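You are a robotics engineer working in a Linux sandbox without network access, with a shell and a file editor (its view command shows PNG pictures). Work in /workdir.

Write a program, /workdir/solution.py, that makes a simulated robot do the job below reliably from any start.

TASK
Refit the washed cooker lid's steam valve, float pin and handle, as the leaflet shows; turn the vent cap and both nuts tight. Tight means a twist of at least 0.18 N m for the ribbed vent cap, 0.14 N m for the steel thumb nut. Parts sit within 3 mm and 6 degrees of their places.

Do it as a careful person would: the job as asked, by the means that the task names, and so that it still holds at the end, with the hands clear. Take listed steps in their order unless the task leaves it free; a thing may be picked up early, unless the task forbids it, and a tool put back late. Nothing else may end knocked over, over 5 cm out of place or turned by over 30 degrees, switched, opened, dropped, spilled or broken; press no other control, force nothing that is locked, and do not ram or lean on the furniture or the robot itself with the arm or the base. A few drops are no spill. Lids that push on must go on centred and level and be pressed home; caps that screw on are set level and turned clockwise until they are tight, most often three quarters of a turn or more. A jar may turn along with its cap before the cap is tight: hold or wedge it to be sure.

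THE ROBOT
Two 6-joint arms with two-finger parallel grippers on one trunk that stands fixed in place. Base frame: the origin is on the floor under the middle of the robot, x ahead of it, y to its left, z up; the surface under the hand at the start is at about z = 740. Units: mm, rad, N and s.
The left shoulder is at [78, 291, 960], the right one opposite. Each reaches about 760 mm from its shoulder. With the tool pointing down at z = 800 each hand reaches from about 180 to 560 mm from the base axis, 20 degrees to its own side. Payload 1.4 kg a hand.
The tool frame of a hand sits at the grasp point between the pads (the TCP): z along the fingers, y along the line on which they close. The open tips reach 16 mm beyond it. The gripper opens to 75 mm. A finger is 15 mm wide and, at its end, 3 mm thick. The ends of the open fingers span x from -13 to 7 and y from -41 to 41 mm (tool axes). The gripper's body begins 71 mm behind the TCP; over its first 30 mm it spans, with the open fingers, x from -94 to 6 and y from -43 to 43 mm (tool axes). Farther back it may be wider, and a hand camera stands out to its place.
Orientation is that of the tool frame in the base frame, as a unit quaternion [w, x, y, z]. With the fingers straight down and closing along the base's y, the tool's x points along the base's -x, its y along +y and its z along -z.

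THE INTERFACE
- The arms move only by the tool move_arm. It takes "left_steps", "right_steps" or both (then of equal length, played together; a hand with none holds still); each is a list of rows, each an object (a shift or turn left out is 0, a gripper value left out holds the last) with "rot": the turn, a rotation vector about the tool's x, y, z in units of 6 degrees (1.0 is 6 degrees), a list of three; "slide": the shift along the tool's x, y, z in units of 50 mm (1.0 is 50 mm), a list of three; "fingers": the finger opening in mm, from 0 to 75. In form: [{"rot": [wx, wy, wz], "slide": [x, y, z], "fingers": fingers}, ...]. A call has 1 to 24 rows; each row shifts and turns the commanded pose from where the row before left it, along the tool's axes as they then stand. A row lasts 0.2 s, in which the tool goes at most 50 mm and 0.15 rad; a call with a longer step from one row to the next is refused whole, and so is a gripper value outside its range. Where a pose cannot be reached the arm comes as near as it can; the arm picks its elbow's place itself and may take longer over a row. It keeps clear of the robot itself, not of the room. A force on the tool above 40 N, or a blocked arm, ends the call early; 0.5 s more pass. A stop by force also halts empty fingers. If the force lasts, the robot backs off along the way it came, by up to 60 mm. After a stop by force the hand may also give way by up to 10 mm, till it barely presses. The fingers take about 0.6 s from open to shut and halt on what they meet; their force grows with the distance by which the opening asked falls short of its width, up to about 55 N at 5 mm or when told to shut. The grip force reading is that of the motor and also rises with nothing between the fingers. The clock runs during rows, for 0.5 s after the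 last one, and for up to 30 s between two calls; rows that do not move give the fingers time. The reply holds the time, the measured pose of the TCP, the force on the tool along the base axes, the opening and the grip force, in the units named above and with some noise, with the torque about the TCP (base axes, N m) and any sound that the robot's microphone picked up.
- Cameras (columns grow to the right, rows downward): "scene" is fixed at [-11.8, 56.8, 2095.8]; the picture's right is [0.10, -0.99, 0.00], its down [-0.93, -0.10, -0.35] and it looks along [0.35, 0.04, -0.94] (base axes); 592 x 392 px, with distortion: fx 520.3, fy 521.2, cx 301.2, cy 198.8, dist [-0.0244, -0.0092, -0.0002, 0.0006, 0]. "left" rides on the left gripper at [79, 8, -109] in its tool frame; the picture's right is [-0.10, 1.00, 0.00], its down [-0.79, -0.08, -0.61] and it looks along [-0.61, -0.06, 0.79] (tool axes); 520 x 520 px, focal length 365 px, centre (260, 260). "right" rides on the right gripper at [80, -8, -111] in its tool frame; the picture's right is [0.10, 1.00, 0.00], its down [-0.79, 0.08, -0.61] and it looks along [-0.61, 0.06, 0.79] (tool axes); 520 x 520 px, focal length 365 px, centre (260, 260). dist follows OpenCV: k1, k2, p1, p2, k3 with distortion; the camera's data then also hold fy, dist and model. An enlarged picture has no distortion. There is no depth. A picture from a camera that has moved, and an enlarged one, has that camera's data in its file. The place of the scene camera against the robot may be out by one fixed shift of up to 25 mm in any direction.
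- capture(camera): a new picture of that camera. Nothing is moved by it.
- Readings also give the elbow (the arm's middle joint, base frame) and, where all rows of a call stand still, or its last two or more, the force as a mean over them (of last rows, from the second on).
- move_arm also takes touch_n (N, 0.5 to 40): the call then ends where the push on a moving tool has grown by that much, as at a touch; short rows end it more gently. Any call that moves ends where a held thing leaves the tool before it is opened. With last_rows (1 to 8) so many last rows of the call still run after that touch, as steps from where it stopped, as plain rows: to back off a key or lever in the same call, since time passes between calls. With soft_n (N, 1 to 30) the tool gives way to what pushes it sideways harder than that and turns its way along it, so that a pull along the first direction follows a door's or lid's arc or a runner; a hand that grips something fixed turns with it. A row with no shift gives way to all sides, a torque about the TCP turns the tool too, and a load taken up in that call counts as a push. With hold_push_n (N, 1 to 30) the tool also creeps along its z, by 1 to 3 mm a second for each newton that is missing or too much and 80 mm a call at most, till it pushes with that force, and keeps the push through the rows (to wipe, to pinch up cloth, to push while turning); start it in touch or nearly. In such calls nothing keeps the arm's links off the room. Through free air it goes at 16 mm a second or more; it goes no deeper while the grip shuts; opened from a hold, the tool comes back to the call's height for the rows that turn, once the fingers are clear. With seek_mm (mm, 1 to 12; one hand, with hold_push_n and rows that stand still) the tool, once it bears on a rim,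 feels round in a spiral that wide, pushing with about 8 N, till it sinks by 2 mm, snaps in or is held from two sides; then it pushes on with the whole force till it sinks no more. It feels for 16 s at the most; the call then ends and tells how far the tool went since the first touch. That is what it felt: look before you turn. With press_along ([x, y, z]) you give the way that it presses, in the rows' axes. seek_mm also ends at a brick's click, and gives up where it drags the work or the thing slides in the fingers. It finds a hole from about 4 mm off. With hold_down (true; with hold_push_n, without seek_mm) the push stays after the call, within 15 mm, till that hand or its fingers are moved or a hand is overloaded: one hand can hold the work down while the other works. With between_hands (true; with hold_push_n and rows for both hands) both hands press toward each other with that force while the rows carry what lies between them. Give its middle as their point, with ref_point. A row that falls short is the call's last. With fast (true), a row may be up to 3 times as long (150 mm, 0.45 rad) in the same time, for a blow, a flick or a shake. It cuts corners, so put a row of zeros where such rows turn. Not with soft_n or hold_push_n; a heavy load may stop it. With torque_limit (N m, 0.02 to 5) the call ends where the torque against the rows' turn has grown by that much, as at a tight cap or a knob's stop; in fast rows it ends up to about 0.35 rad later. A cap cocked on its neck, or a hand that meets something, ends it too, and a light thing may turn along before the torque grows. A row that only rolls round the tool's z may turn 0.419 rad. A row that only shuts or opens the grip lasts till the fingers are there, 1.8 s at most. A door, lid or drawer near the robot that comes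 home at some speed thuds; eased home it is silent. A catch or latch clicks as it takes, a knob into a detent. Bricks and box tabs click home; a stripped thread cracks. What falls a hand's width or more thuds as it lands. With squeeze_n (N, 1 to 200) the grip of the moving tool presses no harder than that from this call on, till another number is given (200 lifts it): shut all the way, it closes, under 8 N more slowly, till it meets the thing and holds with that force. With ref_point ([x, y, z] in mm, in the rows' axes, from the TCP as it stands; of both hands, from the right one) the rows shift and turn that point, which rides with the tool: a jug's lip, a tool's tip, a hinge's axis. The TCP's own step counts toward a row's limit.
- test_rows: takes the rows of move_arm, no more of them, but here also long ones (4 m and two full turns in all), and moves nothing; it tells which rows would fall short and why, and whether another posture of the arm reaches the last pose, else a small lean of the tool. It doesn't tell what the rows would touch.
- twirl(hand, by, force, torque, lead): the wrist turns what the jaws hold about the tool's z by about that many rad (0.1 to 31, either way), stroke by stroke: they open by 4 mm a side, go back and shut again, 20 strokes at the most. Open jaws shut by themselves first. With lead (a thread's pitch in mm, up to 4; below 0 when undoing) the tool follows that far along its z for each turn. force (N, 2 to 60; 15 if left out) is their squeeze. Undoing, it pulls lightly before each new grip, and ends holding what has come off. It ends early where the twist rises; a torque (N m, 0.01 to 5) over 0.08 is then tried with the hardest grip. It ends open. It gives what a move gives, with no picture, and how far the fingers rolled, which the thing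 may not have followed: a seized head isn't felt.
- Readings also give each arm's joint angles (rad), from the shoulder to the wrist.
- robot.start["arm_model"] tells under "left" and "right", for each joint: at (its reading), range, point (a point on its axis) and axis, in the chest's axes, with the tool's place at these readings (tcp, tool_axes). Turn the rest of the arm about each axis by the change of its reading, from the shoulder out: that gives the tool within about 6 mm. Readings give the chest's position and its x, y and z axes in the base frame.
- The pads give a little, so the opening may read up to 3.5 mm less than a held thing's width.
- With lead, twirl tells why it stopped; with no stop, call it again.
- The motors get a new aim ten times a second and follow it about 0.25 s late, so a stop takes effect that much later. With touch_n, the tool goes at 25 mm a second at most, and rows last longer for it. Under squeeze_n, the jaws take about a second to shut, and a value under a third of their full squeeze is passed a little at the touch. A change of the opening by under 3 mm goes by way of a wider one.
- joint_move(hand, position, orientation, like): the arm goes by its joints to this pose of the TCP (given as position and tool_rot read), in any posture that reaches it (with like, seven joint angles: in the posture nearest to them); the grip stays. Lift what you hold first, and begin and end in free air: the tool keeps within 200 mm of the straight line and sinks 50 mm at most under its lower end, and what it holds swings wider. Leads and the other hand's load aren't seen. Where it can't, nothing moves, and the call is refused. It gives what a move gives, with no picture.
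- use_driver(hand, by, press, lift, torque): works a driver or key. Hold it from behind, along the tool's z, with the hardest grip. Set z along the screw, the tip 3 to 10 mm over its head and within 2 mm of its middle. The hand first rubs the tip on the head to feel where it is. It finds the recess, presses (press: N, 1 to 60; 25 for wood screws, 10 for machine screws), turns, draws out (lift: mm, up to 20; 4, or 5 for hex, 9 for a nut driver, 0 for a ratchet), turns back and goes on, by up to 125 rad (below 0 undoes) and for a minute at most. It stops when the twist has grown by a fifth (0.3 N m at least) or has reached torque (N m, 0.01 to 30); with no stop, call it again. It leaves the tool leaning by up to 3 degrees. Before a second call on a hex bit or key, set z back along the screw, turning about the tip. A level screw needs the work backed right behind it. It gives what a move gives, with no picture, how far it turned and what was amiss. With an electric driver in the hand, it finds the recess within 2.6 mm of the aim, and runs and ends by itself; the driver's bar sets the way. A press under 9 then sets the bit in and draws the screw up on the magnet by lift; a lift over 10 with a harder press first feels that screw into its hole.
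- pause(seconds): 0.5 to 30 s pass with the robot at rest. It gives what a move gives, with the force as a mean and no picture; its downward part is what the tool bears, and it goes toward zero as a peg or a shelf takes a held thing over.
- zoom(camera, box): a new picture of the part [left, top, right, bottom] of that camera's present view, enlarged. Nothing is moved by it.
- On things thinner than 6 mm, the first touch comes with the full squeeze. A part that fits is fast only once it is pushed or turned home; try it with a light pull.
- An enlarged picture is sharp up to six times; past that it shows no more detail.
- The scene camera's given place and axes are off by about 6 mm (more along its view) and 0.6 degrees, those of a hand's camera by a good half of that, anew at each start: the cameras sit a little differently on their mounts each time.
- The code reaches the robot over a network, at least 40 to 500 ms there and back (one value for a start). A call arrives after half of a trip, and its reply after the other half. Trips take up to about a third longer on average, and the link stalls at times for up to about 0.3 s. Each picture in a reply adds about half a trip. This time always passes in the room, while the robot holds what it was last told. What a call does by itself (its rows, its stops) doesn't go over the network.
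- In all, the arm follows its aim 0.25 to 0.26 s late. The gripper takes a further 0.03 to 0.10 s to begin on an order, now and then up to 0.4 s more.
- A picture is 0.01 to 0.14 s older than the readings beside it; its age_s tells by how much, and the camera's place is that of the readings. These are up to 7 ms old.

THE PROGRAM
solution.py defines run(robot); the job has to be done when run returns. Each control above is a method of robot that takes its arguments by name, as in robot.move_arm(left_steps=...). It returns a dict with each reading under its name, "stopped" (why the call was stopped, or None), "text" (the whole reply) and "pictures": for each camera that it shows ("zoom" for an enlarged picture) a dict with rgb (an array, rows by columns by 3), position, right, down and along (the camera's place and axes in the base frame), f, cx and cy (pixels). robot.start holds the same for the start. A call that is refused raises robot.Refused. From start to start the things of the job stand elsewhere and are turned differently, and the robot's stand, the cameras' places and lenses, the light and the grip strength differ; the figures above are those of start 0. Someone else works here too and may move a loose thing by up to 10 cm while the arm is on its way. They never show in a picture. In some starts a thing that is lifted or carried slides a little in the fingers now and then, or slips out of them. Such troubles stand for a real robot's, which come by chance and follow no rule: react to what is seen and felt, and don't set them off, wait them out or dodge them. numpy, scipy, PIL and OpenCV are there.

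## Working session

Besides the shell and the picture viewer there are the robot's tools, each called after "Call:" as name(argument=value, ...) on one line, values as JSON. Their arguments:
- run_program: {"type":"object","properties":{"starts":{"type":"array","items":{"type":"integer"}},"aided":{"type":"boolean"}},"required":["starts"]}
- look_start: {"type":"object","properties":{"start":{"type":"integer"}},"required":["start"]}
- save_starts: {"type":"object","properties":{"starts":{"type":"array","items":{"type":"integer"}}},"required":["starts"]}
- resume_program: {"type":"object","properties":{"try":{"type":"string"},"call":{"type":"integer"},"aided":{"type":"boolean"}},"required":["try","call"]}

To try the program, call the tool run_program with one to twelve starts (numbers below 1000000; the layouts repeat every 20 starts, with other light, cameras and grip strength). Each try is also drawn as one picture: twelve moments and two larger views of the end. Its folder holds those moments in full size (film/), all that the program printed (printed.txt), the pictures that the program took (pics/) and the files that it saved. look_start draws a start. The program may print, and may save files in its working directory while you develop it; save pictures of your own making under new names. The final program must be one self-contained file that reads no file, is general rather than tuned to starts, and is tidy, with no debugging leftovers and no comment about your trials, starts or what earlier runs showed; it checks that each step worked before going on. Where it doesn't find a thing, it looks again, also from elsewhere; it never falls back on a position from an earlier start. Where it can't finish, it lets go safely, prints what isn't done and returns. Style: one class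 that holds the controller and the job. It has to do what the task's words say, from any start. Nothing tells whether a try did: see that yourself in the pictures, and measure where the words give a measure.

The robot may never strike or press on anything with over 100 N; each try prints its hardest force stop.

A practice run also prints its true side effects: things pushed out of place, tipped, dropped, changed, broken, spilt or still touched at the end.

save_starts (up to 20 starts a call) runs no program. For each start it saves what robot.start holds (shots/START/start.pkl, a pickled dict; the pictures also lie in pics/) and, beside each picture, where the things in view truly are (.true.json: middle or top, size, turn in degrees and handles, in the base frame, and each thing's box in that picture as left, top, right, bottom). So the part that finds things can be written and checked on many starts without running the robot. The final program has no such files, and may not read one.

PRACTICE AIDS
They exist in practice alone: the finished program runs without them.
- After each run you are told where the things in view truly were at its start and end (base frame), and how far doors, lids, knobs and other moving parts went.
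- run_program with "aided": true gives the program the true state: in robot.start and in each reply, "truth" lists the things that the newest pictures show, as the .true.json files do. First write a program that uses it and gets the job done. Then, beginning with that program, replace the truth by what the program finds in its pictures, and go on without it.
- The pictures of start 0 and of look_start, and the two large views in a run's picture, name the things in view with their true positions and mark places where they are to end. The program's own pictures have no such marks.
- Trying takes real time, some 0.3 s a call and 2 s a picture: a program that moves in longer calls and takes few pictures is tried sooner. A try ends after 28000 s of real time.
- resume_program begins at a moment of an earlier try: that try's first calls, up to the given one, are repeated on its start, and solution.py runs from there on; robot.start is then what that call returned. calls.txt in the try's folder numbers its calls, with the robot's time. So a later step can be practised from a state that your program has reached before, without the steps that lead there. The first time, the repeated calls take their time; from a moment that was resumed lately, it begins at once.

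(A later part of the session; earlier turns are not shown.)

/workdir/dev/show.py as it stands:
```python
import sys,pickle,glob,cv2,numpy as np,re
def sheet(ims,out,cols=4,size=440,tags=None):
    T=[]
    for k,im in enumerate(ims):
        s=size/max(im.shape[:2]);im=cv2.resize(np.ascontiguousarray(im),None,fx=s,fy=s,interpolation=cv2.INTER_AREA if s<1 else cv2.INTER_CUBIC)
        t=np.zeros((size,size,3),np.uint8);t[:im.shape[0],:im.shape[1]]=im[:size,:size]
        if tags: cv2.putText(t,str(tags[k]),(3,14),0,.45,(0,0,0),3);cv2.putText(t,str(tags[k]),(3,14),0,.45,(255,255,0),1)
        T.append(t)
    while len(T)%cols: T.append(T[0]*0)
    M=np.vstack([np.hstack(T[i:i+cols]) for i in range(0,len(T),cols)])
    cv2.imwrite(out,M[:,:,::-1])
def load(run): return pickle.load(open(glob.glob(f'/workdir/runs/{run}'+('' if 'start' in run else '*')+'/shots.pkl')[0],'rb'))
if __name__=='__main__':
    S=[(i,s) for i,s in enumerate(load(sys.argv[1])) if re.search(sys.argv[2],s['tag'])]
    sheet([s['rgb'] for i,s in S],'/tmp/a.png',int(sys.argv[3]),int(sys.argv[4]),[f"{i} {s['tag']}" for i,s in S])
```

```bash
cd /workdir; cat src/40_room.py src/45_search.py src/50_plan.py src/90_tail.py
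```

```text
    # The room, as solids to keep clear of.

    def grounds(self):
        """What things lie on: the table, the board, and the lid with its mat and cleats. Each comes with its pose."""
        table, board = TABLE_Z - PLATE_Z, BOARD_Z - PLATE_Z
        work = [block((*BOARD[0], table), (*BOARD[1], board)), block((*-MAT, table), (*MAT, board + 4)),
                block((-98, -34, table), (98, 34, -6)), block((-34, -123, table), (34, 123, -6)),
                block((*-PLATE, table), (*PLATE, 0))]
        return ([(np.eye(4), block((-500, -2000, 0), (2000, 2000, TABLE_Z)))]
                + [(self.lid, solid) for solid in work if self.lid is not None])

    def things(self, leave_out=None):
        """What stands up from the ground: the robot's trunk, the leaflet, the lid's fittings, the parts."""
        leaflet = block((0, -150, 0), (20, 410, 350))
        leaflet.pose = shift(200, 0, TABLE_Z - PLATE_Z) @ spin(Y, 37 * DEG) @ leaflet.pose
        work = [leaflet, drum(*NECK, 21.5, 0, 16), drum(*GUIDE, 9.5, 0, 13)] + [drum(*place, 3, 0, 18) for place in STUDS]
        work += [drum(x, y, 13, BOARD_Z - PLATE_Z, BOARD_Z - PLATE_Z + height) for x, y, height in HOLDERS]
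        return ([(np.eye(4), block((-500, -420, 0), (150, 420, 905)))]
                + [(self.lid, solid) for solid in work if self.lid is not None]
                + [(part.pose, solid) for part in self.parts for solid in part.solids
                   if part.pose is not None and part is not leave_out])

    def missing(self):
        return [part for part in self.parts if part.pose is None and all(arm.held is not part for arm in self.arms)]

    @staticmethod
    def distances(points, solids):
        """From each point to the nearest of the solids; below 0 inside one."""
        flat = np.ascontiguousarray(points.reshape(-1, 3).T, np.float32)
        nearest, low, high = np.full(flat.shape[1], 105, np.float32), flat.min(axis=1), flat.max(axis=1)
        for pose, solid in solids:
            pose, half = (pose @ solid.pose).astype(np.float32), solid.half.astype(np.float32)
            if norm(np.clip(pose[:3, 3], low, high) - pose[:3, 3]) < norm(half) + 50:
                local = np.abs(pose[:3, :3].T @ (flat - pose[:3, 3:]))
                beyond = (np.array([norm(local[:2], axis=0), local[Z]]) if solid.round else local) - half[:, None]
                nearest = np.minimum(nearest, norm(np.maximum(beyond, 0), axis=0) + np.minimum(beyond.max(axis=0), 0))
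        return nearest.reshape(points.shape[:-1])

    def clearance(self, poses, opening, part=None, hold=None):
        """The room round the hand at each pose. The part is no obstacle; with a hold, it rides along."""
        points = gripper_points(opening)
        if hold is not None:
            points = np.vstack([points, np.pad(apply(hold, part.points[::3]), ((0, 0), (0, 1)))])
        solids = self.grounds() + self.things(part)
        if self.missing():
            solids.append((np.eye(4), block((-500, -2000, 0), (2000, 2000, BOARD_Z + 45))))
        return np.concatenate([(self.distances(apply(poses[k:k + 150], points[:, :3]), solids) - points[:, 3]).min(axis=1)
                               for k in range(0, len(poses), 150)])

    def ground_under(self, points):
        """The height of the table, board or lid at these places."""
        local = apply(inv(self.lid), points)[:, :2]
        on_board = ((local > BOARD[0]) & (local < BOARD[1])).all(axis=1)
        return np.select([(np.abs(local) < PLATE).all(axis=1), (np.abs(local) < MAT).all(axis=1), on_board],
                         [PLATE_Z, BOARD_Z + 4, BOARD_Z], TABLE_Z)

    @staticmethod
    def resting(part, attitudes, x, y, ground):
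        """The part in these attitudes, with its middle over (x, y) and its lowest point on the ground."""
        middle, lowest = apply(attitudes, part.middle)[..., 0, :], apply(attitudes, part.points)[..., Z].min(axis=-1)
        return shift(x - middle[..., X], y - middle[..., Y], ground - lowest) @ attitudes

    def vantages(self, arm, point, distance, headings, tilts, cants=0.0):
        """Poses from which the camera sees the point at that distance, beyond the fingertips."""
        spot = apply(arm.eye_error @ arm.mount, np.multiply.outer(distance, unit(np.array([0, -0.33, 1])))).squeeze()
        return (shift(*point.T) @ self.pointing(self.bearing(arm, point) + headings, tilts) @ spin(X, cants)
                @ shift(*-spot.T))

    # Calibration.

    def find_lid(self, arm):
        """Looks over the table for the lid, which from then on gives the measure for all places."""
        for x, y, tilt in ((530, 0, 15), (620, 0, 25), (440, 0, 10), (530, 200, 15), (530, -200, 15), (530, 0, 30)):
            self.travel(arm, self.vantages(arm, np.array([x, y, PLATE_Z]), 370, 0.0, tilt * DEG), OPEN)
            view = self.look(arm)
            fit = self.locate(view, LID, [shift(x, y, PLATE_Z)], self.spread((5, 5, 6), 45), 70, reach=250, keep=4)
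            fit = self.refine([(view, LID)], fit.pose, fit.pose, self.spread(8, 100))
            if fit.score > 0.55 and fit.marks > 80:
                errors = self.fit_errors(arm, [self.sighting(view, fit)], lid_known=False)
                seen = self.true_pose(arm, view.joints, errors) @ inv(view.tool) @ fit.pose
                self.lid = shift(seen[X, 3], seen[Y, 3], PLATE_Z)
                arm.sightings.append(self.sighting(view, fit))
                arm.errors = self.fit_errors(arm, arm.sightings)
                return
        raise Setback('the lid is not to be seen')

    def sighting(self, view, fit):
        """What a fit of the lid tells about the arm, weighted by the fit's and the arm's scatter."""
        lever = np.eye(6)
        lever[3:, :3] = np.cross(fit.pose[:3, 3] - view.tool[:3, 3], np.eye(3))
        scatter = inv(fit.certainty) + lever @ np.diag(self.spread(0.12, 0.5) ** 2) @ lever.T
        return Record(joints=view.joints, lid=inv(view.pose) @ fit.pose, weight=inv(np.linalg.cholesky(scatter)))

    def misfit(self, arm, sightings, errors, lid_known=True):
        joints, lids, weights = (np.array([getattr(s, key) for s in sightings]) for key in ('joints', 'lid', 'weight'))
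        seen = self.true_pose(arm, joints, errors) @ arm.eye_error @ arm.mount @ lids
        lid = self.lid if lid_known else shift(seen[0, X, 3], seen[0, Y, 3], PLATE_Z)
        return np.einsum('nij,nj->ni', weights, offset(lid, seen))

    def fit_errors(self, arm, sightings, lid_known=True):
        def misses(scaled):
            miss = self.misfit(arm, sightings, scaled * ARM_SPREAD, lid_known).ravel()
            return np.r_[miss / (1 + (miss / 4) ** 2) ** 0.25, scaled]
        return least_squares(misses, arm.errors / ARM_SPREAD).x * ARM_SPREAD

    def calibrate(self, arm):
        """Learns the arm's errors from views of the lid, and the camera's seat from views of the fingers."""
        self.call_on(arm)
        if self.lid is None:
            self.find_lid(arm)
        views = []
        for attempt in range(18):
            known = len(arm.sightings)
            self.travel(arm, self.fresh_vantage(arm, [view.joints for view in views]), (OPEN, OPEN, 24)[attempt % 3])
            views.append(self.look(arm))
            spread, tries = [(self.spread(4, 30), 70), (self.spread(2, 12), 30), (self.spread(1, 6), 10)][
                (known > 0) + (known > 2)]
            fit = self.locate(views[-1], LID, [self.lid], spread, tries, keep=3)
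            fit = self.refine([(views[-1], LID)], fit.pose, fit.pose, self.spread(8, 100), reaches=(5, 3, 2, 2))
            if fit.score > 0.55 and fit.marks > 80:
                arm.sightings.append(self.sighting(views[-1], fit))
                arm.errors = self.fit_errors(arm, arm.sightings)
            agreeing = norm(self.misfit(arm, arm.sightings, arm.errors), axis=1) < 5 if arm.sightings else []
            if sum(agreeing) >= 8:
                arm.sightings = [sighting for sighting, good in zip(arm.sightings, agreeing) if good]
                self.fit_fingers(arm, views)
                arm.errors = self.fit_errors(arm, arm.sightings)
                return
        raise Setback(f'the {arm.name} arm could not be calibrated')

    def fresh_vantage(self, arm, earlier):
        """A view of the lid in a posture unlike the earlier ones; nearer and bolder once the arm is known."""
        bold = min(1.0, (len(arm.sightings) + 0.5) / 3)
        headings, tilts, cants = self.random.uniform((-70, -25, -20), (70, 22, 20), (200, 3)).T * bold * DEG
        poses = self.vantages(arm, self.lid[:3, 3], 350 - 70 * bold, headings, tilts + 18 * DEG, cants)
        fitness = np.minimum(self.leeway(arm, poses) - 0.1, (self.clearance(poses, OPEN) - 30) / 100)
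        joints = self.joints_for(arm, poses) * (1, 1, 1, 1, 1.5, 0.6)
        novelty = norm(joints[:, None] - np.array(earlier) * (1, 1, 1, 1, 1.5, 0.6), axis=2).min(axis=1) if earlier else 0
        return poses[np.argmax(novelty + 20 * np.minimum(fitness, 0))]

    def fit_fingers(self, arm, views):
        views = views + [self.look(arm, apply(self.tool(arm), (0, 0, 0)), arm.opening + 30)]
        sights = [(Record(**{**vars(view), 'pose': arm.mount, 'mask': None}), finger_figure(view.opening))
                  for view in views]
        spread = self.spread(0.5, 3)
        starts = [self.locate(view, shape, [np.eye(4)], spread, 6) for view, shape in sights[:4]]
        fit = self.refine(sights, max(starts, key=lambda start: start.score).pose, np.eye(4), spread,
                          reaches=(8, 5, 3, 2, 2))
        if fit.score < 0.35:
            raise Setback(f'the {arm.name} fingers are not to be made out')
        arm.eye_error = inv(fit.pose)

    def centre_on_robot(self):
        """Shifts all places so that the two arms' bases are off by as little as can be."""
        away = np.mean([arm.errors[15:17] for arm in self.arms], axis=0)
        self.lid = shift(*-away, 0) @ self.lid
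        for arm in self.arms:
            arm.errors[15:17] -= away

    # Finding the parts.

    def search(self):
        """Looks over the table view by view, first round where a part was lost, until none is missing."""
        x, y = grid(np.arange(240, self.lid[X, 3] + 196, 20), self.lid[Y, 3] + np.arange(-400, 621, 20))
        cells = np.column_stack([x, y, np.zeros(len(x))])
        cells[:, Z] = self.ground_under(cells)
        weights = np.ones(len(cells))
        if self.lost_at is not None:
            weights /= 1 + (norm(cells[:, :2] - self.lost_at[:2], axis=1) / 70) ** 4
        for count in range(30):
            arm, pose = self.next_view(cells, weights)
            self.call_on(arm)
            self.travel(arm, pose, OPEN)
            view = self.look(arm)
            fading = np.where(self.covered(view.pose, cells), 0.1, 1)
            for spot in self.blobs(view, 0.33 if count < 12 else 0.2):
                known = self.things() + (self.grounds()[2:] if self.lost_at is None and count < 12 else [])
                away = norm(cells - spot, axis=1)
                if self.distances(spot[None], known)[0] < 9 or away.min() > 25:
                    continue
                if self.shown(view, spot + arc(0, 0, 0, 20)) < 0.9 or not self.identify(arm, view, spot):
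                    fading[away < 60] = np.maximum(fading[away < 60], 0.5)
                if not self.missing():
                    return
            weights *= fading
        names = ', '.join(part.name for part in self.missing())
        for part in self.parts:
            part.pose = part.pose if self.on_seat(part) else None
        raise Setback(f'not to be found: {names}')

    @staticmethod
    def covered(cameras, cells):
        """Which cells a camera sees well, clear of the fingers."""
        seen = apply(inv(cameras), cells)
        across, down = np.abs(seen[..., X]) / np.maximum(seen[..., Z], 1), seen[..., Y] / np.maximum(seen[..., Z], 1)
        steep = cameras[..., None, Z, 3] - cells[:, Z] > 0.62 * norm(seen, axis=-1)
        return (across < 0.55) & (down > -0.57) & (down < np.where(across < 0.13, 0.03, -0.2)) & (seen[..., Z] < 400) & steep

    def next_view(self, cells, weights):
        """The hand and its pose from which the most weight of cells is seen."""
        options = []
        for arm in self.arms:
            targets = cells[self.random.choice(len(cells), 400, p=weights / weights.sum())]
            distances, headings, tilts = self.random.uniform((250, -45, -15), (370, 45, 40), (400, 3)).T
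            poses = self.vantages(arm, targets, distances, headings * DEG, tilts * DEG)
            able = (self.leeway(arm, poses) > 0.08) & (self.clearance(poses, OPEN) > 30)
            gains = able * (self.covered(poses @ arm.eye_error @ arm.mount, cells) @ weights)
            options.append((gains.max() * (1 if arm is self.worker else 0.3), arm, poses[gains.argmax()]))
        return max(options, key=lambda option: option[0])[1:]

    def blobs(self, view, least):
        """The places in view where edges run all ways, as they do on small things; the clearest first."""
        free = ~cv2.dilate(view.mask.astype(np.uint8), np.ones((9, 9), np.uint8)).astype(bool)
        energy = 0
        for scale, blur in ((1, 5), (2, 6)):
            directions = self.gradients(view, scale).directions * free[::scale, ::scale, None]
            jumble = (cv2.GaussianBlur(norm(directions, axis=2), (0, 0), blur)
                      - norm(cv2.GaussianBlur(directions, (0, 0), blur), axis=2))
            energy = energy + cv2.resize(jumble, free.shape) / 2
        peaks = np.argwhere((energy == cv2.dilate(energy, np.ones((25, 25), np.uint8))) & (energy > least))
        peaks = peaks[((peaks > 12) & (peaks < len(free) - 12)).all(axis=1)]
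        for row, column in sorted(peaks, key=lambda peak: -energy[tuple(peak)]):
            ray = view.pose[:3, :3] @ unit(np.r_[(column, row) - view.centre, view.f])
            way = view.pose[:3, 3] + np.arange(100, 500, 2)[:, None] * ray
            near = self.distances(way, self.grounds() + self.things()) < 7
            if near.any() and ray[Z] < -0.55:
                yield way[near.argmax()]

    def identify(self, arm, wide, spot):
        """Looks closely at a spot, and gives its pose to the missing part that is seen there, if any."""
        finds = self.matches(wide, self.look(arm, spot, 130), spot)
        if finds:
            _, part, pose = max(finds, key=lambda find: find[0])
            if part.pose is None and self.distances(apply(pose, part.middle), self.things())[0] > 4:
                part.pose = pose
                self.log('FOUND', part.name, apply(pose, part.middle)[0], np.round(lean(pose) / DEG))
        return bool(finds)

    def matches(self, wide, close, spot):
        """The kinds of loose part that fit what is seen at the spot, each with its evidence and pose."""
        kinds = {part.kind: part for part in [part for part in self.parts if not self.on_seat(part)] + self.missing()}
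        red, shade = self.tint(wide, close, [spot + arc(0, 0, 0, 14)])
        likely, finds = {'red': red > 0.03, 'black': shade < 1.6, 'steel': red < 0.4}, []
        for part in (part for part in kinds.values() if likely[part.colour]):
            view, spread = close if part.round else wide, self.spread(10, 12)
            fit = self.locate(view, part.shape, self.guesses(part, view, spot, 0), spread, reach=part.radius + 5, keep=3)
            if fit.score > 0.28 * part.clarity:
                guesses = self.guesses(part, view, apply(fit.pose, part.middle)[0], part.radius + 10)
                fit = self.locate(view, part.shape, guesses, spread, reach=0.3 * part.radius + 2, keep=5)
            pose = self.grounded(part, view, fit.pose)
            red, shade = self.tint(wide, view, [apply(fit.pose, hull_points([solid])) for solid in part.solids])
            colour = 'red' if red > 0.2 else 'black' if shade < 1.05 else 'steel'
            shown = self.shown(view, apply(fit.pose, part.points))
            self.note(part, fit, pose, (red, shade, shown))
            if fit.score > 0.68 * part.clarity and shown > 0.7 and pose is not None and colour == part.colour:
                finds.append((fit.evidence / view.f, part, pose))
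        return finds

    def guesses(self, part, view, spot, around):
        """The part in all its attitudes, with its middle in line with the spot, on each level found around there."""
        levels = np.unique(self.ground_under(spot + arc(0, 0, 0, around, pieces=8)))
        poses = np.vstack([self.resting(part, part.attitudes, *spot[:2], level) for level in levels])
        ray = (spot - view.pose[:3, 3]) / (spot[Z] - view.pose[Z, 3])
        return shift(*np.outer((1, 1, 0) * ray, apply(poses, part.middle)[:, 0, Z] - spot[Z])) @ poses

    def shown(self, view, points):
        """The share of these points that the picture shows."""
        columns, rows = np.clip(self.pixels(view, points) + 1, 0, len(view.rgb) + 1).astype(int).T
        return 1 - np.pad(view.mask, 1, constant_values=True)[rows, columns].mean()

    def note(self, part, fit, pose, *a):
        if fit.score > 0.4:
            self.log('  kind', part.name, round(fit.score, 2), round(fit.marks), pose is not None, np.round(a[0], 2), np.round(lean(fit.pose) / DEG), apply(fit.pose, part.middle)[0])

    def tint(self, wide, view, hulls):
        """Within these hulls of points: the share of red, and how light the darker pixels are next to the fingers."""
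        inside = np.zeros(view.mask.shape, np.uint8)
        for hull in hulls:
            cv2.fillConvexPoly(inside, cv2.convexHull(np.clip(self.pixels(view, hull), -2e4, 2e4).astype(np.int32)), 1)
        red, green, _ = view.rgb[(inside > 0) & ~view.mask].T + 10.0
        black = np.median(wide.rgb[wide.mask, 1]) + 10
        return ((red > 1.6 * green).mean(), np.percentile(green, 20) / black) if len(red) else (0.0, 0.0)

    def grounded(self, part, view, pose):
        """Slides a fitted pose along the line of sight onto the ground; None if that lies far off."""
        pose = self.levelled(pose)
        points, ray = apply(pose, part.points), unit(apply(pose, part.middle)[0] - view.pose[:3, 3])
        slides = [(level - points[:, Z].min()) / ray[Z] for level in np.unique(self.ground_under(points))]
        slide = min(slides, key=abs)
        return shift(*slide * ray) @ pose if abs(slide) < 14 else None

    @staticmethod
    def levelled(pose):
        """The pose without its slant, if that is slight."""
        return nudge(pose, np.r_[np.cross(pose[:3, Z], (0, 0, 1)), 0, 0, 0]) if lean(pose) < 3.5 * DEG else pose

    def lose(self, part, place, why):
        part.pose, self.lost_at = None, place[:3, 3]
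        raise Setback(f'the {part.name} {why}')

    # Planning: which hand takes a part how, and whether it must be set down on the way.

    def ratings(self, arm, part, tools, openings, least=0.7):
        """How well the hand can be at these poses, and come to them, with its fingers so far open."""
        leeway, room = np.full((2, *tools.shape[:-2]), -1.0)
        down = tools[..., Z, Z] < -0.25
        leeway[down] = np.minimum(self.leeway(arm, tools[down]), self.leeway(arm, shift(0, 0, 35) @ tools[down]) + 0.05)
        for opening in np.unique(openings):
            able = (leeway > 0) & (openings == opening)
            room[able] = np.inf
            for back in (0, 25):
                if able.any():
                    room[able] = np.minimum(room[able], self.clearance(self.backed(tools[able], back), opening, part))
                    able &= room > least
        rating = 1.2 * np.sqrt(np.clip(leeway / 0.25, 0, 1)) + np.minimum(room, 3) / 3 - 2.2
        return np.where(room > least, rating - 0.15 * np.abs(self.joints_for(arm, tools)[..., 5]), -np.inf)

    def station(self, part, poses, costs, gap=4):
        """Poses of the part that serve alike, with each hand's best one and its rating for each grasp."""
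        tools, openings = poses @ part.grasps[:, None], np.minimum(OPEN, part.widths + 2 * gap)[:, None]
        ratings = np.array([self.ratings(arm, part, tools, openings) for arm in self.arms]) - costs
        return Record(poses=poses, costs=costs, best=ratings.argmax(axis=2), rating=ratings.max(axis=2))

    def departure(self, part, pose):
        """The station where the part is taken up; a tight fit of the open fingers counts less."""
        wide, narrow = (self.station(part, pose @ part.likenesses, cost, gap) for gap, cost in ((7, 0), (4, 0.6)))
        roomy = wide.rating > narrow.rating
        return Record(poses=wide.poses, best=np.where(roomy, wide.best, narrow.best), gap=np.where(roomy, 7, 4),
                      rating=np.maximum(wide.rating, narrow.rating))

    def landings(self, part, attitude, spot):
        """The poses from which the part comes to rest in this attitude when let go, and the cost of their slant."""
        attitudes = (attitude @ part.likenesses[:, None] @ part.leans).reshape(-1, 4, 4)
        return self.resting(part, attitudes, *spot), 2 * np.tile(lean(part.leans), len(part.likenesses))

    def seatings(self, part):
        """The poses in which the hand may leave the part on its seat, and the cost of their slant."""
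        turned = (part.likenesses[:, None] @ part.slants).reshape(-1, 4, 4)
        return (shift(0, 0, max(1, part.rest - 2)) @ self.lid @ part.seat @ turned,
                12 * np.tile(lean(part.slants), len(part.likenesses)))

    def link(self, part, start, end):
        """The best move of the part from one station to another."""
        values = start.rating + end.rating + part.merits
        hand, grasp = best = np.unravel_index(values.argmax(), values.shape)
        return Record(value=values[best], arm=self.arms[hand], width=part.widths[grasp], gap=start.gap[best], end=end,
                      grasp=part.likenesses[start.best[best]] @ part.grasps[grasp], final=False)

    def free_spots(self, part, count):
        """Flat, free places near the robot where the part can be set down."""
        x, y = grid(np.arange(320, 620, 20), np.arange(-360, 440, 20))
        size = np.hypot(*part.points[:, :2].T).max()
        spots = np.column_stack([x, y, np.zeros(len(x))])
        spots[:, Z] = self.ground_under(spots)
        around = spots[:, None] + arc(0, 0, 0, size + 12, pieces=12)
        flat = (self.ground_under(around.reshape(-1, 3)).reshape(len(spots), -1) == spots[:, 2:]).all(axis=1)
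        room = self.distances(spots + (0, 0, 8), self.things(part) + self.grounds()[2:]) - size
        costs = np.hypot(x - 365, 0.3 * y) + 4 * np.maximum(45 - room, 0) + 1e4 * (~flat | (room < 12))
        chosen = []
        for _ in range(count):
            chosen.append(spots[costs.argmin()])
            costs = costs + 1e3 * (norm(spots - chosen[-1], axis=1) < 130)
        return chosen

    def plan(self, part):
        """The first move on the best way of the part to its seat."""
        start = self.departure(part, part.pose)
        seat = self.station(part, *self.seatings(part))
        direct = self.link(part, start, seat)
        direct.final = True
        if direct.value > -2.3:
            return direct
        attitudes = turns(Z, 0, 1 if part.round else 180, 30)
        if part.round and lean(part.pose) > 45 * DEG:
            attitudes = np.vstack([attitudes, turns(Z, 0, 360, 30) @ spin(Y, np.pi / 2)])
        stops = [(attitude, spot) for spot in self.free_spots(part, 3 if len(attitudes) < 7 else 2) for attitude in attitudes]
        arrivals = [self.station(part, *self.landings(part, *stop)) for stop in stops]
        departures = [self.departure(part, self.resting(part, attitude, *spot)) for attitude, spot in stops]
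        onward = np.array([self.link(part, departure, seat).value for departure in departures])
        between = np.array([[self.link(part, departure, arrival).value for arrival in arrivals] for departure in departures])
        for _ in range(3):
            onward = np.maximum(onward, (between + onward).max(axis=1) - 1)
        moves = [self.link(part, start, arrival) for arrival in arrivals]
        values = [move.value + rest - 1 for move, rest in zip(moves, onward)]
        if max(values) > direct.value:
            return moves[int(np.argmax(values))]
        if not np.isfinite(direct.value):
            raise Setback(f'no hand can take the {part.name} where it lies')
        return direct


def run(robot):
    LidFitter(robot).run()
```

```bash
cd /workdir; cat dev/t_f.py; cat dev/lg.sh; ls runs | tail -20; ls dev
```

```text
import time,sys,os,re,traceback; sys.path.insert(0,'/workdir/dev')
import devmix
MAXSET,MAXT=4,4000
def run(robot):
    class F(devmix.make(LidFitter,globals())):
        def advance(s,part):
            s.step=part.name;s.save_state(part.name);s.log('cpu',round(time.process_time()));super().advance(part)
        def log(s,*a):
            super().log(*a)
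            s.nset=getattr(s,'nset',0)+(a[0]=='SETBACK')
            if a[0]=='SETBACK' and s.nset>MAXSET or a[0]=='cpu' and time.time()-s.t0>MAXT: raise TimeoutError('dev limit')
        def calibrate(s,arm): s.step='cal';super().calibrate(arm)
        def search(s): s.step='search';super().search();s.log('searched')
        def pick(s,part): s.step=part.name+' pick';return super().pick(part)
        def insert(s,arm): s.step=arm.held.name+' insert';return super().insert(arm)
        def inspect(s,part): s.step=part.name+' inspect';return super().inspect(part)
        def screw(s,part): s.step=part.name+' screw';return super().screw(part)
        def set_down(s,arm,*a): s.step=arm.held.name+' down';return super().set_down(arm,*a)
    s=F(robot);s.resume()
    try: s.run();s.log('END',[p.name for p in s.unfinished()],'cpu',round(time.process_time()))
    except Exception: s.log(traceback.format_exc())
    finally: s.flush()
#!/bin/bash
# lg.sh RUN_startN from to [exclude regex]: log lines between two call numbers
awk -v a=$2 -v b=$3 '{n=substr($1,2)+0} n>=a&&n<=b' /workdir/runs/$1/log.txt | grep -v "${4:-steer\|  kind}" | sed 's/\[\([0-9]*\) [0-9]*s\]/\1/; s/| \[.*//; s/  */ /g' | cut -c1-${W:-150}
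031_start54
031_start56
031_start59
032_start10
032_start21
032_start22
032_start26
033_start8
034_start0
034_start11
034_start13
034_start14
034_start16
034_start19
034_start3
034_start4
034_start5
034_start7
034_start8
034_start9
__pycache__
base.py
bundle.py
calib_shape.py
devmix.py
ev.py
evs.py
evv.py
lg.sh
lidpar.py
mock.py
mos.py
partpar.py
pl.py
pl2.py
show.py
sr.py
t_a.py
t_b.py
t_c.py
t_cal.py
t_cal2.py
t_d.py
t_e.py
t_f.py
t_g.py
t_h.py
t_s.py
truthinit.py
vis.py
vv.py
```

```bash
cd /workdir; grep -n "PECK\|SETBACK\|INSPECT\|PLAN" runs/034_start7/log.txt | sed 's/  */ /g' | cut -c1-170; echo; grep -n "PECK\|SETBACK\|INSPECT\|PLAN" runs/034_start14/log.txt | sed 's/  */ /g' | cut -c1-170
```

```text
30:[114 646s] PLAN sealing ring left -1.57 final 55.0 7
57:[152 758s] PECK sealing ring 0 -4.8 [-0.17 -0.2 -0. 0.5 -0.27 11.11] [-0.2, -0.1, 0.8]
59:[161 780s] INSPECT sealing ring 0.9 235 [0.03 0.01 0. 0.25 0.26 0.34] 0.7
62:[162 786s] PLAN valve body left -1.13 final 33.8 7
83:[195 872s] PECK valve body 0 -2.7 [-0.24 0.03 -0. 0.43 -1.08 13.2 ] [0.0, -0.8, 2.4]
85:[204 893s] INSPECT valve body 0.76 284 [-0.04 -0.07 -0. -0.26 -0.24 0.01] 0.8
88:[205 895s] PLAN valve ball left -1.45 final 16 7
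108:[236 968s] PECK valve ball 0 -6.5 [0. 0. 0. 0.58 0.41 3.52] [0.0, -0.1, -0.2]
110:[245 987s] INSPECT valve ball 0.81 68 [ 0. 0. 0. -0.08 -0.11 1.21] 1.1
113:[246 992s] PLAN vent cap left -0.43 final 51.6 7
133:[278 1072s] PECK vent cap 0 -4.1 [-0.06 -0.17 0. -0. -0.54 3.84] [1.0, -1.8, 2.1]
135:[287 1093s] INSPECT vent cap 0.79 248 [-0.19 -0.08 -0. -0.13 -0.13 4.14] -0.0
192:[381 1359s] INSPECT vent cap 0.73 251 [-0.4 -0.02 -0. -0.02 0.05 0.38] -0.0
195:[382 1362s] PLAN float pin left -0.95 final 15.8 7
214:[419 1462s] PECK float pin 0 -1.2 [-0.45 -0.41 -0. 1.57 -0.76 10.87] [-8.3, 7.5, 3.0]
217:[423 1500s] PECK float pin 2.0 -0.1 [-0.78 -0.96 0. 2.58 -2.07 11.92] [7.2, -6.4, -0.4]
220:[427 1539s] PECK float pin 3.2 -1.4 [-0.76 -0.91 0. 1.6 -0. 10.68] [7.5, -6.8, -0.9]
227:[435 1564s] PECK float pin 0 -1.2 [-0.29 -0.17 -0. 1.23 -0.52 10.96] [0.3, 0.1, 0.5]
230:[439 1601s] PECK float pin 2.0 -1.3 [-0.11 -0.78 0. 1.08 -1.49 10.82] [1.4, -1.7, 1.8]
233:[443 1640s] PECK float pin 3.2 -1.3 [-0.61 -0.74 0. 1.48 -0.87 10.81] [6.0, -6.7, 0.1]
240:[451 1665s] PECK float pin 0 -1.3 [-0.34 -0.16 -0. 1.28 -1.12 10.85] [-1.7, 1.9, 0.8]
243:[455 1697s] PECK float pin 2.0 -1.3 [-0.55 -0.72 0. 1.45 -1.06 10.79] [1.0, -0.7, 2.0]
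246:[459 1734s] PECK float pin 3.2 -1.3 [-0.55 -0.71 0. 1.28 -1.27 10.78] [1.6, -2.0, 0.9]
247:[460 1741s] SETBACK the float pin will not go in
255:[477 1799s] PLAN float pin right -0.34 final 15.8 7
276:[515 1868s] PECK float pin 0 -4.5 [ 0.31 -0.24 0. 0.24 0.59 7.68] [-0.6, 0.4, 1.4]
278:[524 1884s] INSPECT float pin 0.68 101 [-0.91 1.27 -0. 0.02 -0.09 -0.44] -0.3
281:[525 1887s] PLAN handle right -0.26 final 18.0 7
299:[555 1947s] PECK handle 0 -6.4 [ 0.09 0.03 -0.02 0.47 0.45 11.43] [0.5, -0.6, 1.2]
301:[564 1964s] INSPECT handle 0.84 114 [-0.28 0.12 -0.07 0.14 0.01 1.36] 0.5
304:[565 1968s] PLAN left nut right -0.67 final 21.72 7
322:[594 2033s] PECK left nut 0 -6.1 [ 0.08 -0.89 -0. 0.97 0.68 5.41] [1.1, 0.9, 1.4]
324:[603 2052s] INSPECT left nut 0.59 189 [-0.09 -0.44 -0. -0.18 0.28 6.18] -1.3
412:[776 2606s] INSPECT left nut 0.6 186 [-0.16 -0.04 -0. -0.1 0.35 0.53] -2.0
415:[777 2609s] PLAN right nut right -0.67 final 21.72 7
433:[809 2680s] PECK right nut 0 -4.6 [-0.03 -0.15 -0. -1.06 0.18 7.12] [-2.2, -0.8, 1.2]
435:[818 2700s] INSPECT right nut 0.59 189 [-0.05 -0.1 -0. -0.39 -0. 6.59] -2.0
501:[949 3139s] INSPECT right nut 0.56 186 [-0.16 -0.06 -0. -0.52 -0.08 0.91] -2.0

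30:[139 765s] PLAN sealing ring right -1.2 final 55.0 7
47:[167 835s] PECK sealing ring 0 -5.4 [ 0.15 -0.07 0. 0.18 0.84 10.55] [-0.4, -1.3, 0.1]
49:[176 858s] INSPECT sealing ring 0.89 275 [-0.02 0.02 -0. -0.29 0.44 -0.23] 0.1
52:[177 861s] PLAN valve body left -1.13 final 33.8 7
72:[211 943s] PECK valve body 0 -3.2 [-0.35 -0.19 -0. 0.4 -0.41 12.68] [0.2, 0.0, -0.4]
74:[220 963s] INSPECT valve body 0.77 283 [ 0.08 -0.13 -0. 0.09 0.15 -0.64] 0.1
77:[221 965s] PLAN valve ball left -1.23 final 16 7
97:[253 1052s] PECK valve ball 0 -3.0 [ 0. 0. 0. 0.62 -0.99 7.03] [-0.8, 0.9, 0.3]
99:[262 1075s] INSPECT valve ball 0.74 69 [0. 0. 0. 0.37 0.07 0.78] -0.8
102:[263 1079s] PLAN vent cap left -0.33 final 51.6 7
126:[299 1159s] PECK vent cap 0 -4.1 [ 0.06 -0.06 0. -0.19 0.15 3.85] [0.4, -0.6, 2.3]
128:[308 1178s] INSPECT vent cap 0.77 249 [ 0.22 -0.13 0. 0.06 0.1 3.83] -0.5
179:[396 1466s] INSPECT vent cap 0.76 247 [-0.2 -0.3 -0. -0.02 0.26 0.35] 0.3
182:[397 1470s] PLAN float pin right -0.38 final 15.8 7
202:[431 1555s] PECK float pin 0 -1.4 [ 0.05 -0.3 -0. 1.49 0.82 10.73] [-1.3, 0.6, 1.4]
205:[435 1592s] PECK float pin 2.0 -1.3 [ 0.03 -0.91 -0. 2.78 1.02 10.82] [0.3, 0.2, 2.7]
208:[439 1627s] PECK float pin 3.2 -1.3 [ 0.33 -1.02 -0. 0.52 0.3 10.71] [-3.4, -1.9, 0.2]
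216:[448 1653s] PECK float pin 0 -1.5 [ 0.17 -0.3 -0. 1.19 0.61 10.63] [-4.1, -0.8, 2.6]
219:[452 1692s] PECK float pin 2.0 -1.3 [-0.09 -0.89 -0. 2.8 0.68 10.77] [-3.0, -1.6, 1.1]
222:[456 1726s] PECK float pin 3.2 -1.4 [-0. -0.98 -0. 1.55 0.74 10.69] [-1.3, -0.4, 1.3]
244:[479 1771s] PECK float pin 0 -1.5 [ 0.08 -0.62 -0. 2.45 1.09 10.6 ] [-0.2, -0.4, 1.2]
247:[483 1796s] PECK float pin 2.0 -1.3 [ 0.5 -1.17 -0. 2.98 1.43 10.69] [-1.2, -0.3, 0.7]
250:[487 1822s] PECK float pin 3.2 -1.4 [ 0.44 -1.28 -0. 1.33 2.08 10.59] [-2.0, -1.2, 1.4]
251:[488 1824s] SETBACK the float pin will not go in
260:[505 1869s] PLAN float pin right -0.35 final 15.8 7
277:[536 1932s] PECK float pin 0 -3.3 [ 0.33 -0.34 -0. 0.88 1.09 8.79] [-0.1, -0.1, 2.2]
279:[545 1950s] INSPECT float pin 0.66 80 [-0.43 0.59 -0. 0.13 -0.35 -0.17] 0.2
282:[546 1953s] PLAN handle right -0.21 final 18.0 7
301:[577 2024s] PECK handle 0 -4.1 [ 0.19 -0.06 -0.18 0.25 0.03 13.59] [1.5, 0.6, 0.3]
303:[586 2041s] INSPECT handle 0.79 114 [-0.6 0.02 -0.07 0.31 -0.01 1.76] 0.8
306:[587 2044s] PLAN left nut right -0.68 final 21.72 7
330:[622 2112s] PECK left nut 0 -6.2 [ 0.13 -0.18 -0. 0.79 0.69 5.49] [-0.3, 0.4, 0.3]
332:[631 2129s] INSPECT left nut 0.6 187 [ 0.16 -0.34 -0. -0.2 0.32 6.48] -0.5
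407:[772 2605s] INSPECT left nut 0.56 183 [ 0.03 -0.48 -0. -0.24 0.39 0.39] -1.0
410:[773 2639s] PLAN right nut right -1.87 relay 21.72 7
427:[806 2723s] PLAN right nut right -1.42 final 21.72 7
454:[846 2801s] SETBACK the lid is not to be made out
462:[867 2853s] PLAN right nut right -0.68 final 21.72 7
485:[902 2923s] PECK right nut 0 -4.7 [-0.03 -0.14 0. -0.96 0.22 6.98] [0.8, -0.2, 1.3]
487:[911 2948s] INSPECT right nut 0.58 188 [-0.66 -0.73 -0. 0.05 -0.19 6.45] -0.7
564:[1059 3461s] INSPECT right nut 0.55 186 [ 0.05 -0.17 0. -0.43 -0.02 0.83] -2.0
```

```bash
cd /workdir; cat dev/devmix.py; cat dev/vv.py
```

```text
# dev-only mixin: logging, pictures with overlays, checkpoints
import pickle,time,os,json,numpy as np,cv2
np.set_printoptions(precision=2,suppress=True,linewidth=220)
class Count:
    def __init__(s,robot,owner): s._r=robot;s._o=owner;s.start=robot.start;s.Refused=robot.Refused;s.n=0
    def __getattr__(s,k):
        f=getattr(s._r,k)
        def g(**a):
            r=f(**a);s.n+=1
            if r.get('truth'): s._o.truth=r['truth']
            if k not in('zoom','capture'):
                h=a.get('hand') or ('left' if 'left_steps' in a else 'right')
                if r.get('stopped') or 'sound' in r['text'].lower() or 'hear' in r['text'].lower() or k=='twirl': s._o.log('  CALL',k,'stopped:',r.get('stopped'),'|',[l for l in r['text'].split('\n') if not l.startswith(('left_','right_','chest','clock'))])
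            return r
        return g
def make(Base,mod):
  class Dev(Base):
    def __init__(s,robot):
        s.f=open('log.txt','a');s.t0=time.time();s.truth=s.truth0=robot.start.get('truth');s.views=[];s.step='';s.last=None
        os.makedirs('v',exist_ok=True)
        c=Count(robot,s)
        if 'left' not in c.start.get('pictures',{}) or 'right' not in c.start['pictures']: c.start=dict(c.start,pictures=pickle.load(open('/workdir/shots/0/start.pkl','rb'))['pictures'])
        super().__init__(c)
    def log(s,*a): print(f'[{s.robot.n if hasattr(s,"robot") else 0} {time.time()-s.t0:.0f}s]',*a,file=s.f,flush=True)
    def look(s,arm,point=None,span=0.):
        s.flush();v=super().look(arm,point,span);v.id=s.robot.n;v.arm=arm.name;v.fits=[];v.lid=s.lid;v.point=point;v.step=s.step;v.read=arm.read;v.mount=arm.mount;v.reply={k:x for k,x in s.reply.items() if k.startswith(arm.name)};s.last=v;return v
    def flush(s):
        v=s.last
        if v is not None:
            d={k:x for k,x in vars(v).items() if k not in('maps','mask','rgb')};d['png']=cv2.imencode('.png',v.rgb)[1]
            pickle.dump(d,open(f'v/{v.id:04d}.pkl','wb'))
        s.last=None
    def refine(s,sights,pose,guess,spread,screens=(),*a,**k):
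        r=super().refine(sights,pose,guess,spread,screens,*a,**k)
        for v,shape in sights:
            if hasattr(v,'fits'):
                name='lid' if shape is mod['LID'] else next((p.name for p in s.parts if p.shape is shape),'other')
                v.fits.append(dict(name=name,pose=r.pose,score=r.score,spots=s.edge_marks(v,shape,r.pose,5,screens)[1].astype(np.float32)))
        return r
    def save_state(s,tag='',**extra):
        s.take(s.robot.pause(seconds=0.5))
        st=dict(lid=s.lid,arms=s.arms,worker=s.worker and s.worker.name,lost_at=s.lost_at,parts=[{k:x for k,x in vars(p).items() if k in('name','pose','tight')} for p in s.parts],n=s.robot.n,truth0=s.truth0,tag=tag,extra=extra)
        pickle.dump(st,open(f'state_{s.robot.n}_{s.reply["clock"]:.1f}.pkl','wb'));s.log('STATE',s.robot.n,tag)
    def resume(s):
        import glob,re
        s.n=int(re.search(r'start(\d+)',os.getcwd())[1]);s.tag=None;c=s.reply['clock']
        if c<1: return False
        F=glob.glob(f'/workdir/runs/*_start{s.n}/state_*_*.pkl');path=min(F,key=lambda f:abs(float(f[:-4].split('_')[-1])-c))
        s.log('RESUME',path,c)
        st=pickle.load(open(path,'rb'));s.tag=st['tag'];s.extra=st['extra'];s.lid=st['lid'];s.arms=[type(a)(**{**vars(a),**vars(b)}) for a,b in zip(s.arms,st['arms'])];s.robot.n=st['n'];s.truth0=st['truth0']
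        for p,d in zip(s.parts,st['parts']):
            for k,x in d.items():
                if k in('pose','tight'): setattr(p,k,x)
        s.worker=next((a for a in s.arms if a.name==st.get('worker')),None);s.lost_at=st.get('lost_at')
        for a in s.arms:
            if a.held is not None: a.held=next(p for p in s.parts if p.name==a.held.name)
        return True
  return Dev
# vv.py run ids(comma, a-b ranges, or regex on step) [cols size] [raw]
import sys,glob,pickle,cv2,numpy as np,re
sys.path.insert(0,'/workdir/dev')
from show import sheet
def rundir(run): return sorted(glob.glob(f'/workdir/runs/{run}'+('' if 'start' in run else '*')))[0]
def loadv(f):
    d=pickle.load(open(f,'rb'));d['rgb']=cv2.imdecode(d['png'],1);return d
def overlay(d,best=True):
    im=d['rgb'].copy();B={}
    for f in d['fits']:
        if f['name'] not in B or f['score']>=B[f['name']]['score']-.03: B[f['name']]=f
    for f in B.values():
        if f['name']=='other' or f['score']<.3 and len(B)>2: continue
        for p in f['spots']: cv2.circle(im,tuple(np.round(p*8).astype(int)),6,(0,255,0) if f['name']!='lid' else (0,200,255),-1,cv2.LINE_AA,3)
    return im,' '.join(f"{k[:5]}{f['score']:.2f}" for k,f in B.items() if k!='other')
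if __name__=='__main__':
    ims,tags=[],[]
    for spec in sys.argv[1].split('+'):
        run,sel=spec.split(':')
        for f in sorted(glob.glob(rundir(run)+'/v/*.pkl')):
            i=int(f[-8:-4])
            if re.fullmatch(r'[\d,\-]+',sel):
                if not any(int(r.split('-')[0])<=i<=int(r.split('-')[-1]) for r in sel.split(',')): continue
                d=loadv(f)
            else:
                d=loadv(f)
                if not re.search(sel,d['step']): continue
            im,t=overlay(d);ims.append(d['rgb'] if 'raw' in sys.argv else im);tags.append(f"{i} {d['arm'][0]} {t}")
    sheet(ims[:48],'/tmp/a.png',int(sys.argv[2]) if len(sys.argv)>2 else 4,int(sys.argv[3]) if len(sys.argv)>3 else 400,tags)
```

```bash
cd /workdir; dev/lg.sh 034_start7 382 435; dev/lg.sh 034_start14 397 448; python3 dev/vv.py '034_start7:411,415,419,423,427,515+034_start14:423,427,431,435,439,536' 4 480
```

```text
382 STATE 382 float pin
382 cpu 133
382 PLAN float pin left -0.95 final 15.8 7
389 sight float pin 0.73 [ 0.29 -0.25 -0. 2.79 -1.94 -1.75]
392 sight float pin 0.72 [ 0.64 0.26 0. -0.52 -0.09 -0.02]
398 clamp 14.5 58.1
400 hold float pin 0.7 [-0.5 -0.09 0.5 -1.83 -0.04 -1.3 ] [10. -0.06 14.76]
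406 hold float pin 0.64 [ 0.05 -0.03 -0.05 -0.24 -0.04 0.33] [ 9.76 -0.1 15.09]
406 lid 0.85 0.87 [-0.2 -0.4 -0.47 0.29 -1.28 0.69]
416 hold float pin 0.64 [ 0.02 -0.02 -0.02 -0.09 -0.04 0.12] [ 9.67 -0.15 15.21]
416 lid 0.85 0.87 [-0.2 -0.32 -0.36 -0.54 -1.54 0.41]
416 miss [-0.14 -0.07 -0.13 1.04 -0.11 17.81]
419 hold float pin 0.69 [ 0.01 0.04 -0.01 0.07 -0.01 -0.1 ] [ 9.74 -0.15 15.11]
419 lid 0.8 0.82 [-0.13 -0.29 -0.35 -0.72 -1.01 -0.37]
419 PECK float pin 0 -1.2 [-0.45 -0.41 -0. 1.57 -0.76 10.87] [-8.3, 7.5, 3.0]
423 hold float pin 0.68 [ 0.08 -0.05 -0.08 -0.11 -0.02 0.15] [ 9.63 -0.17 15.26]
423 lid 0.79 0.82 [-0.31 -0.33 -0.27 0.33 -0.67 0.72]
423 PECK float pin 2.0 -0.1 [-0.78 -0.96 0. 2.58 -2.07 11.92] [7.2, -6.4, -0.4]
427 hold float pin 0.65 [ 0.01 0.1 -0.01 0.09 -0.01 -0.12] [ 9.72 -0.18 15.14]
427 lid 0.8 0.81 [-0.36 -0.31 -0.25 -0.31 -1.32 1.15]
427 PECK float pin 3.2 -1.4 [-0.76 -0.91 0. 1.6 -0. 10.68] [7.5, -6.8, -0.9]
432 hold float pin 0.67 [-0.01 -0.05 0.01 -0.04 0.01 0.05] [ 9.68 -0.17 15.19]
432 lid 0.84 0.87 [-0.16 -0.33 -0.32 -0.52 -1.4 0.44]
432 miss [-0.16 -0.1 0.16 0.25 0.53 19.03]
435 hold float pin 0.66 [ 0.02 0.07 -0.02 0.11 -0. -0.14] [ 9.79 -0.18 15.05]
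435 lid 0.79 0.82 [-0.18 -0.4 -0.32 -0.51 -1.34 0.14]
435 PECK float pin 0 -1.2 [-0.29 -0.17 -0. 1.23 -0.52 10.96] [0.3, 0.1, 0.5]
397 STATE 397 float pin
397 cpu 157
397 PLAN float pin right -0.38 final 15.8 7
401 sight float pin 0.68 [ 0.21 -0.04 -0. 1.21 0.15 -0.76]
405 sight float pin 0.71 [ 0.58 -0.28 -0. -0.73 -0.2 -0.42]
410 clamp 14.7 56.7
412 hold float pin 0.6 [-1.62 0.41 0.74 0.76 0.82 -1.67] [ 5.92 0.82 18.09]
417 hold float pin 0.66 [-0.16 0.13 0.07 -0.21 0.02 0.34] [ 5.71 0.85 18.43]
417 lid 0.84 0.88 [ 0.11 -0.16 -0.54 -0.27 -0.09 0.16]
428 hold float pin 0.68 [-0.03 -0.03 0.02 -0.01 -0.02 0.04] [ 5.7 0.83 18.47]
428 lid 0.79 0.84 [ 0.19 -0.1 -0.54 -0.49 -0.48 0.46]
428 miss [ 0.29 0.21 0.16 0.11 0.95 17.25]
431 hold float pin 0.69 [ 0.06 0.02 -0.03 0.01 0.02 -0.02] [ 5.71 0.85 18.45]
431 lid 0.74 0.81 [ 0.26 -0.19 -0.47 -0.4 -1.05 -0.03]
431 PECK float pin 0 -1.4 [ 0.05 -0.3 -0. 1.49 0.82 10.73] [-1.3, 0.6, 1.4]
435 hold float pin 0.65 [ 0.38 0.13 -0.18 0.15 -0.11 -0.13] [ 5.86 0.74 18.32]
435 lid 0.75 0.81 [ 0.13 -0.11 -0.47 -0.62 -0.59 0.27]
435 PECK float pin 2.0 -1.3 [ 0.03 -0.91 -0. 2.78 1.02 10.82] [0.3, 0.2, 2.7]
439 hold float pin 0.67 [ 0.05 -0.08 -0.02 -0.08 -0.03 0.08] [ 5.77 0.71 18.39]
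439 lid 0.68 0.78 [ 0.18 -0.2 -0.42 -0.78 -0.73 0.41]
439 PECK float pin 3.2 -1.3 [ 0.33 -1.02 -0. 0.52 0.3 10.71] [-3.4, -1.9, 0.2]
445 hold float pin 0.67 [-0.07 0.01 0.03 -0.09 -0.01 0.14] [ 5.68 0.7 18.53]
445 lid 0.77 0.82 [ 0.13 -0.18 -0.48 -0.61 -0.39 0.18]
445 miss [ 0.23 -0.08 0.01 0.03 0.38 17.81]
448 hold float pin 0.66 [ 0.07 0.04 -0.03 0.06 -0.01 -0.08] [ 5.74 0.69 18.45]
448 lid 0.73 0.8 [ 0.11 -0.16 -0.4 -0.58 -0.6 -0.31]
448 PECK float pin 0 -1.5 [ 0.17 -0.3 -0. 1.19 0.61 10.63] [-4.1, -0.8, 2.6]
```

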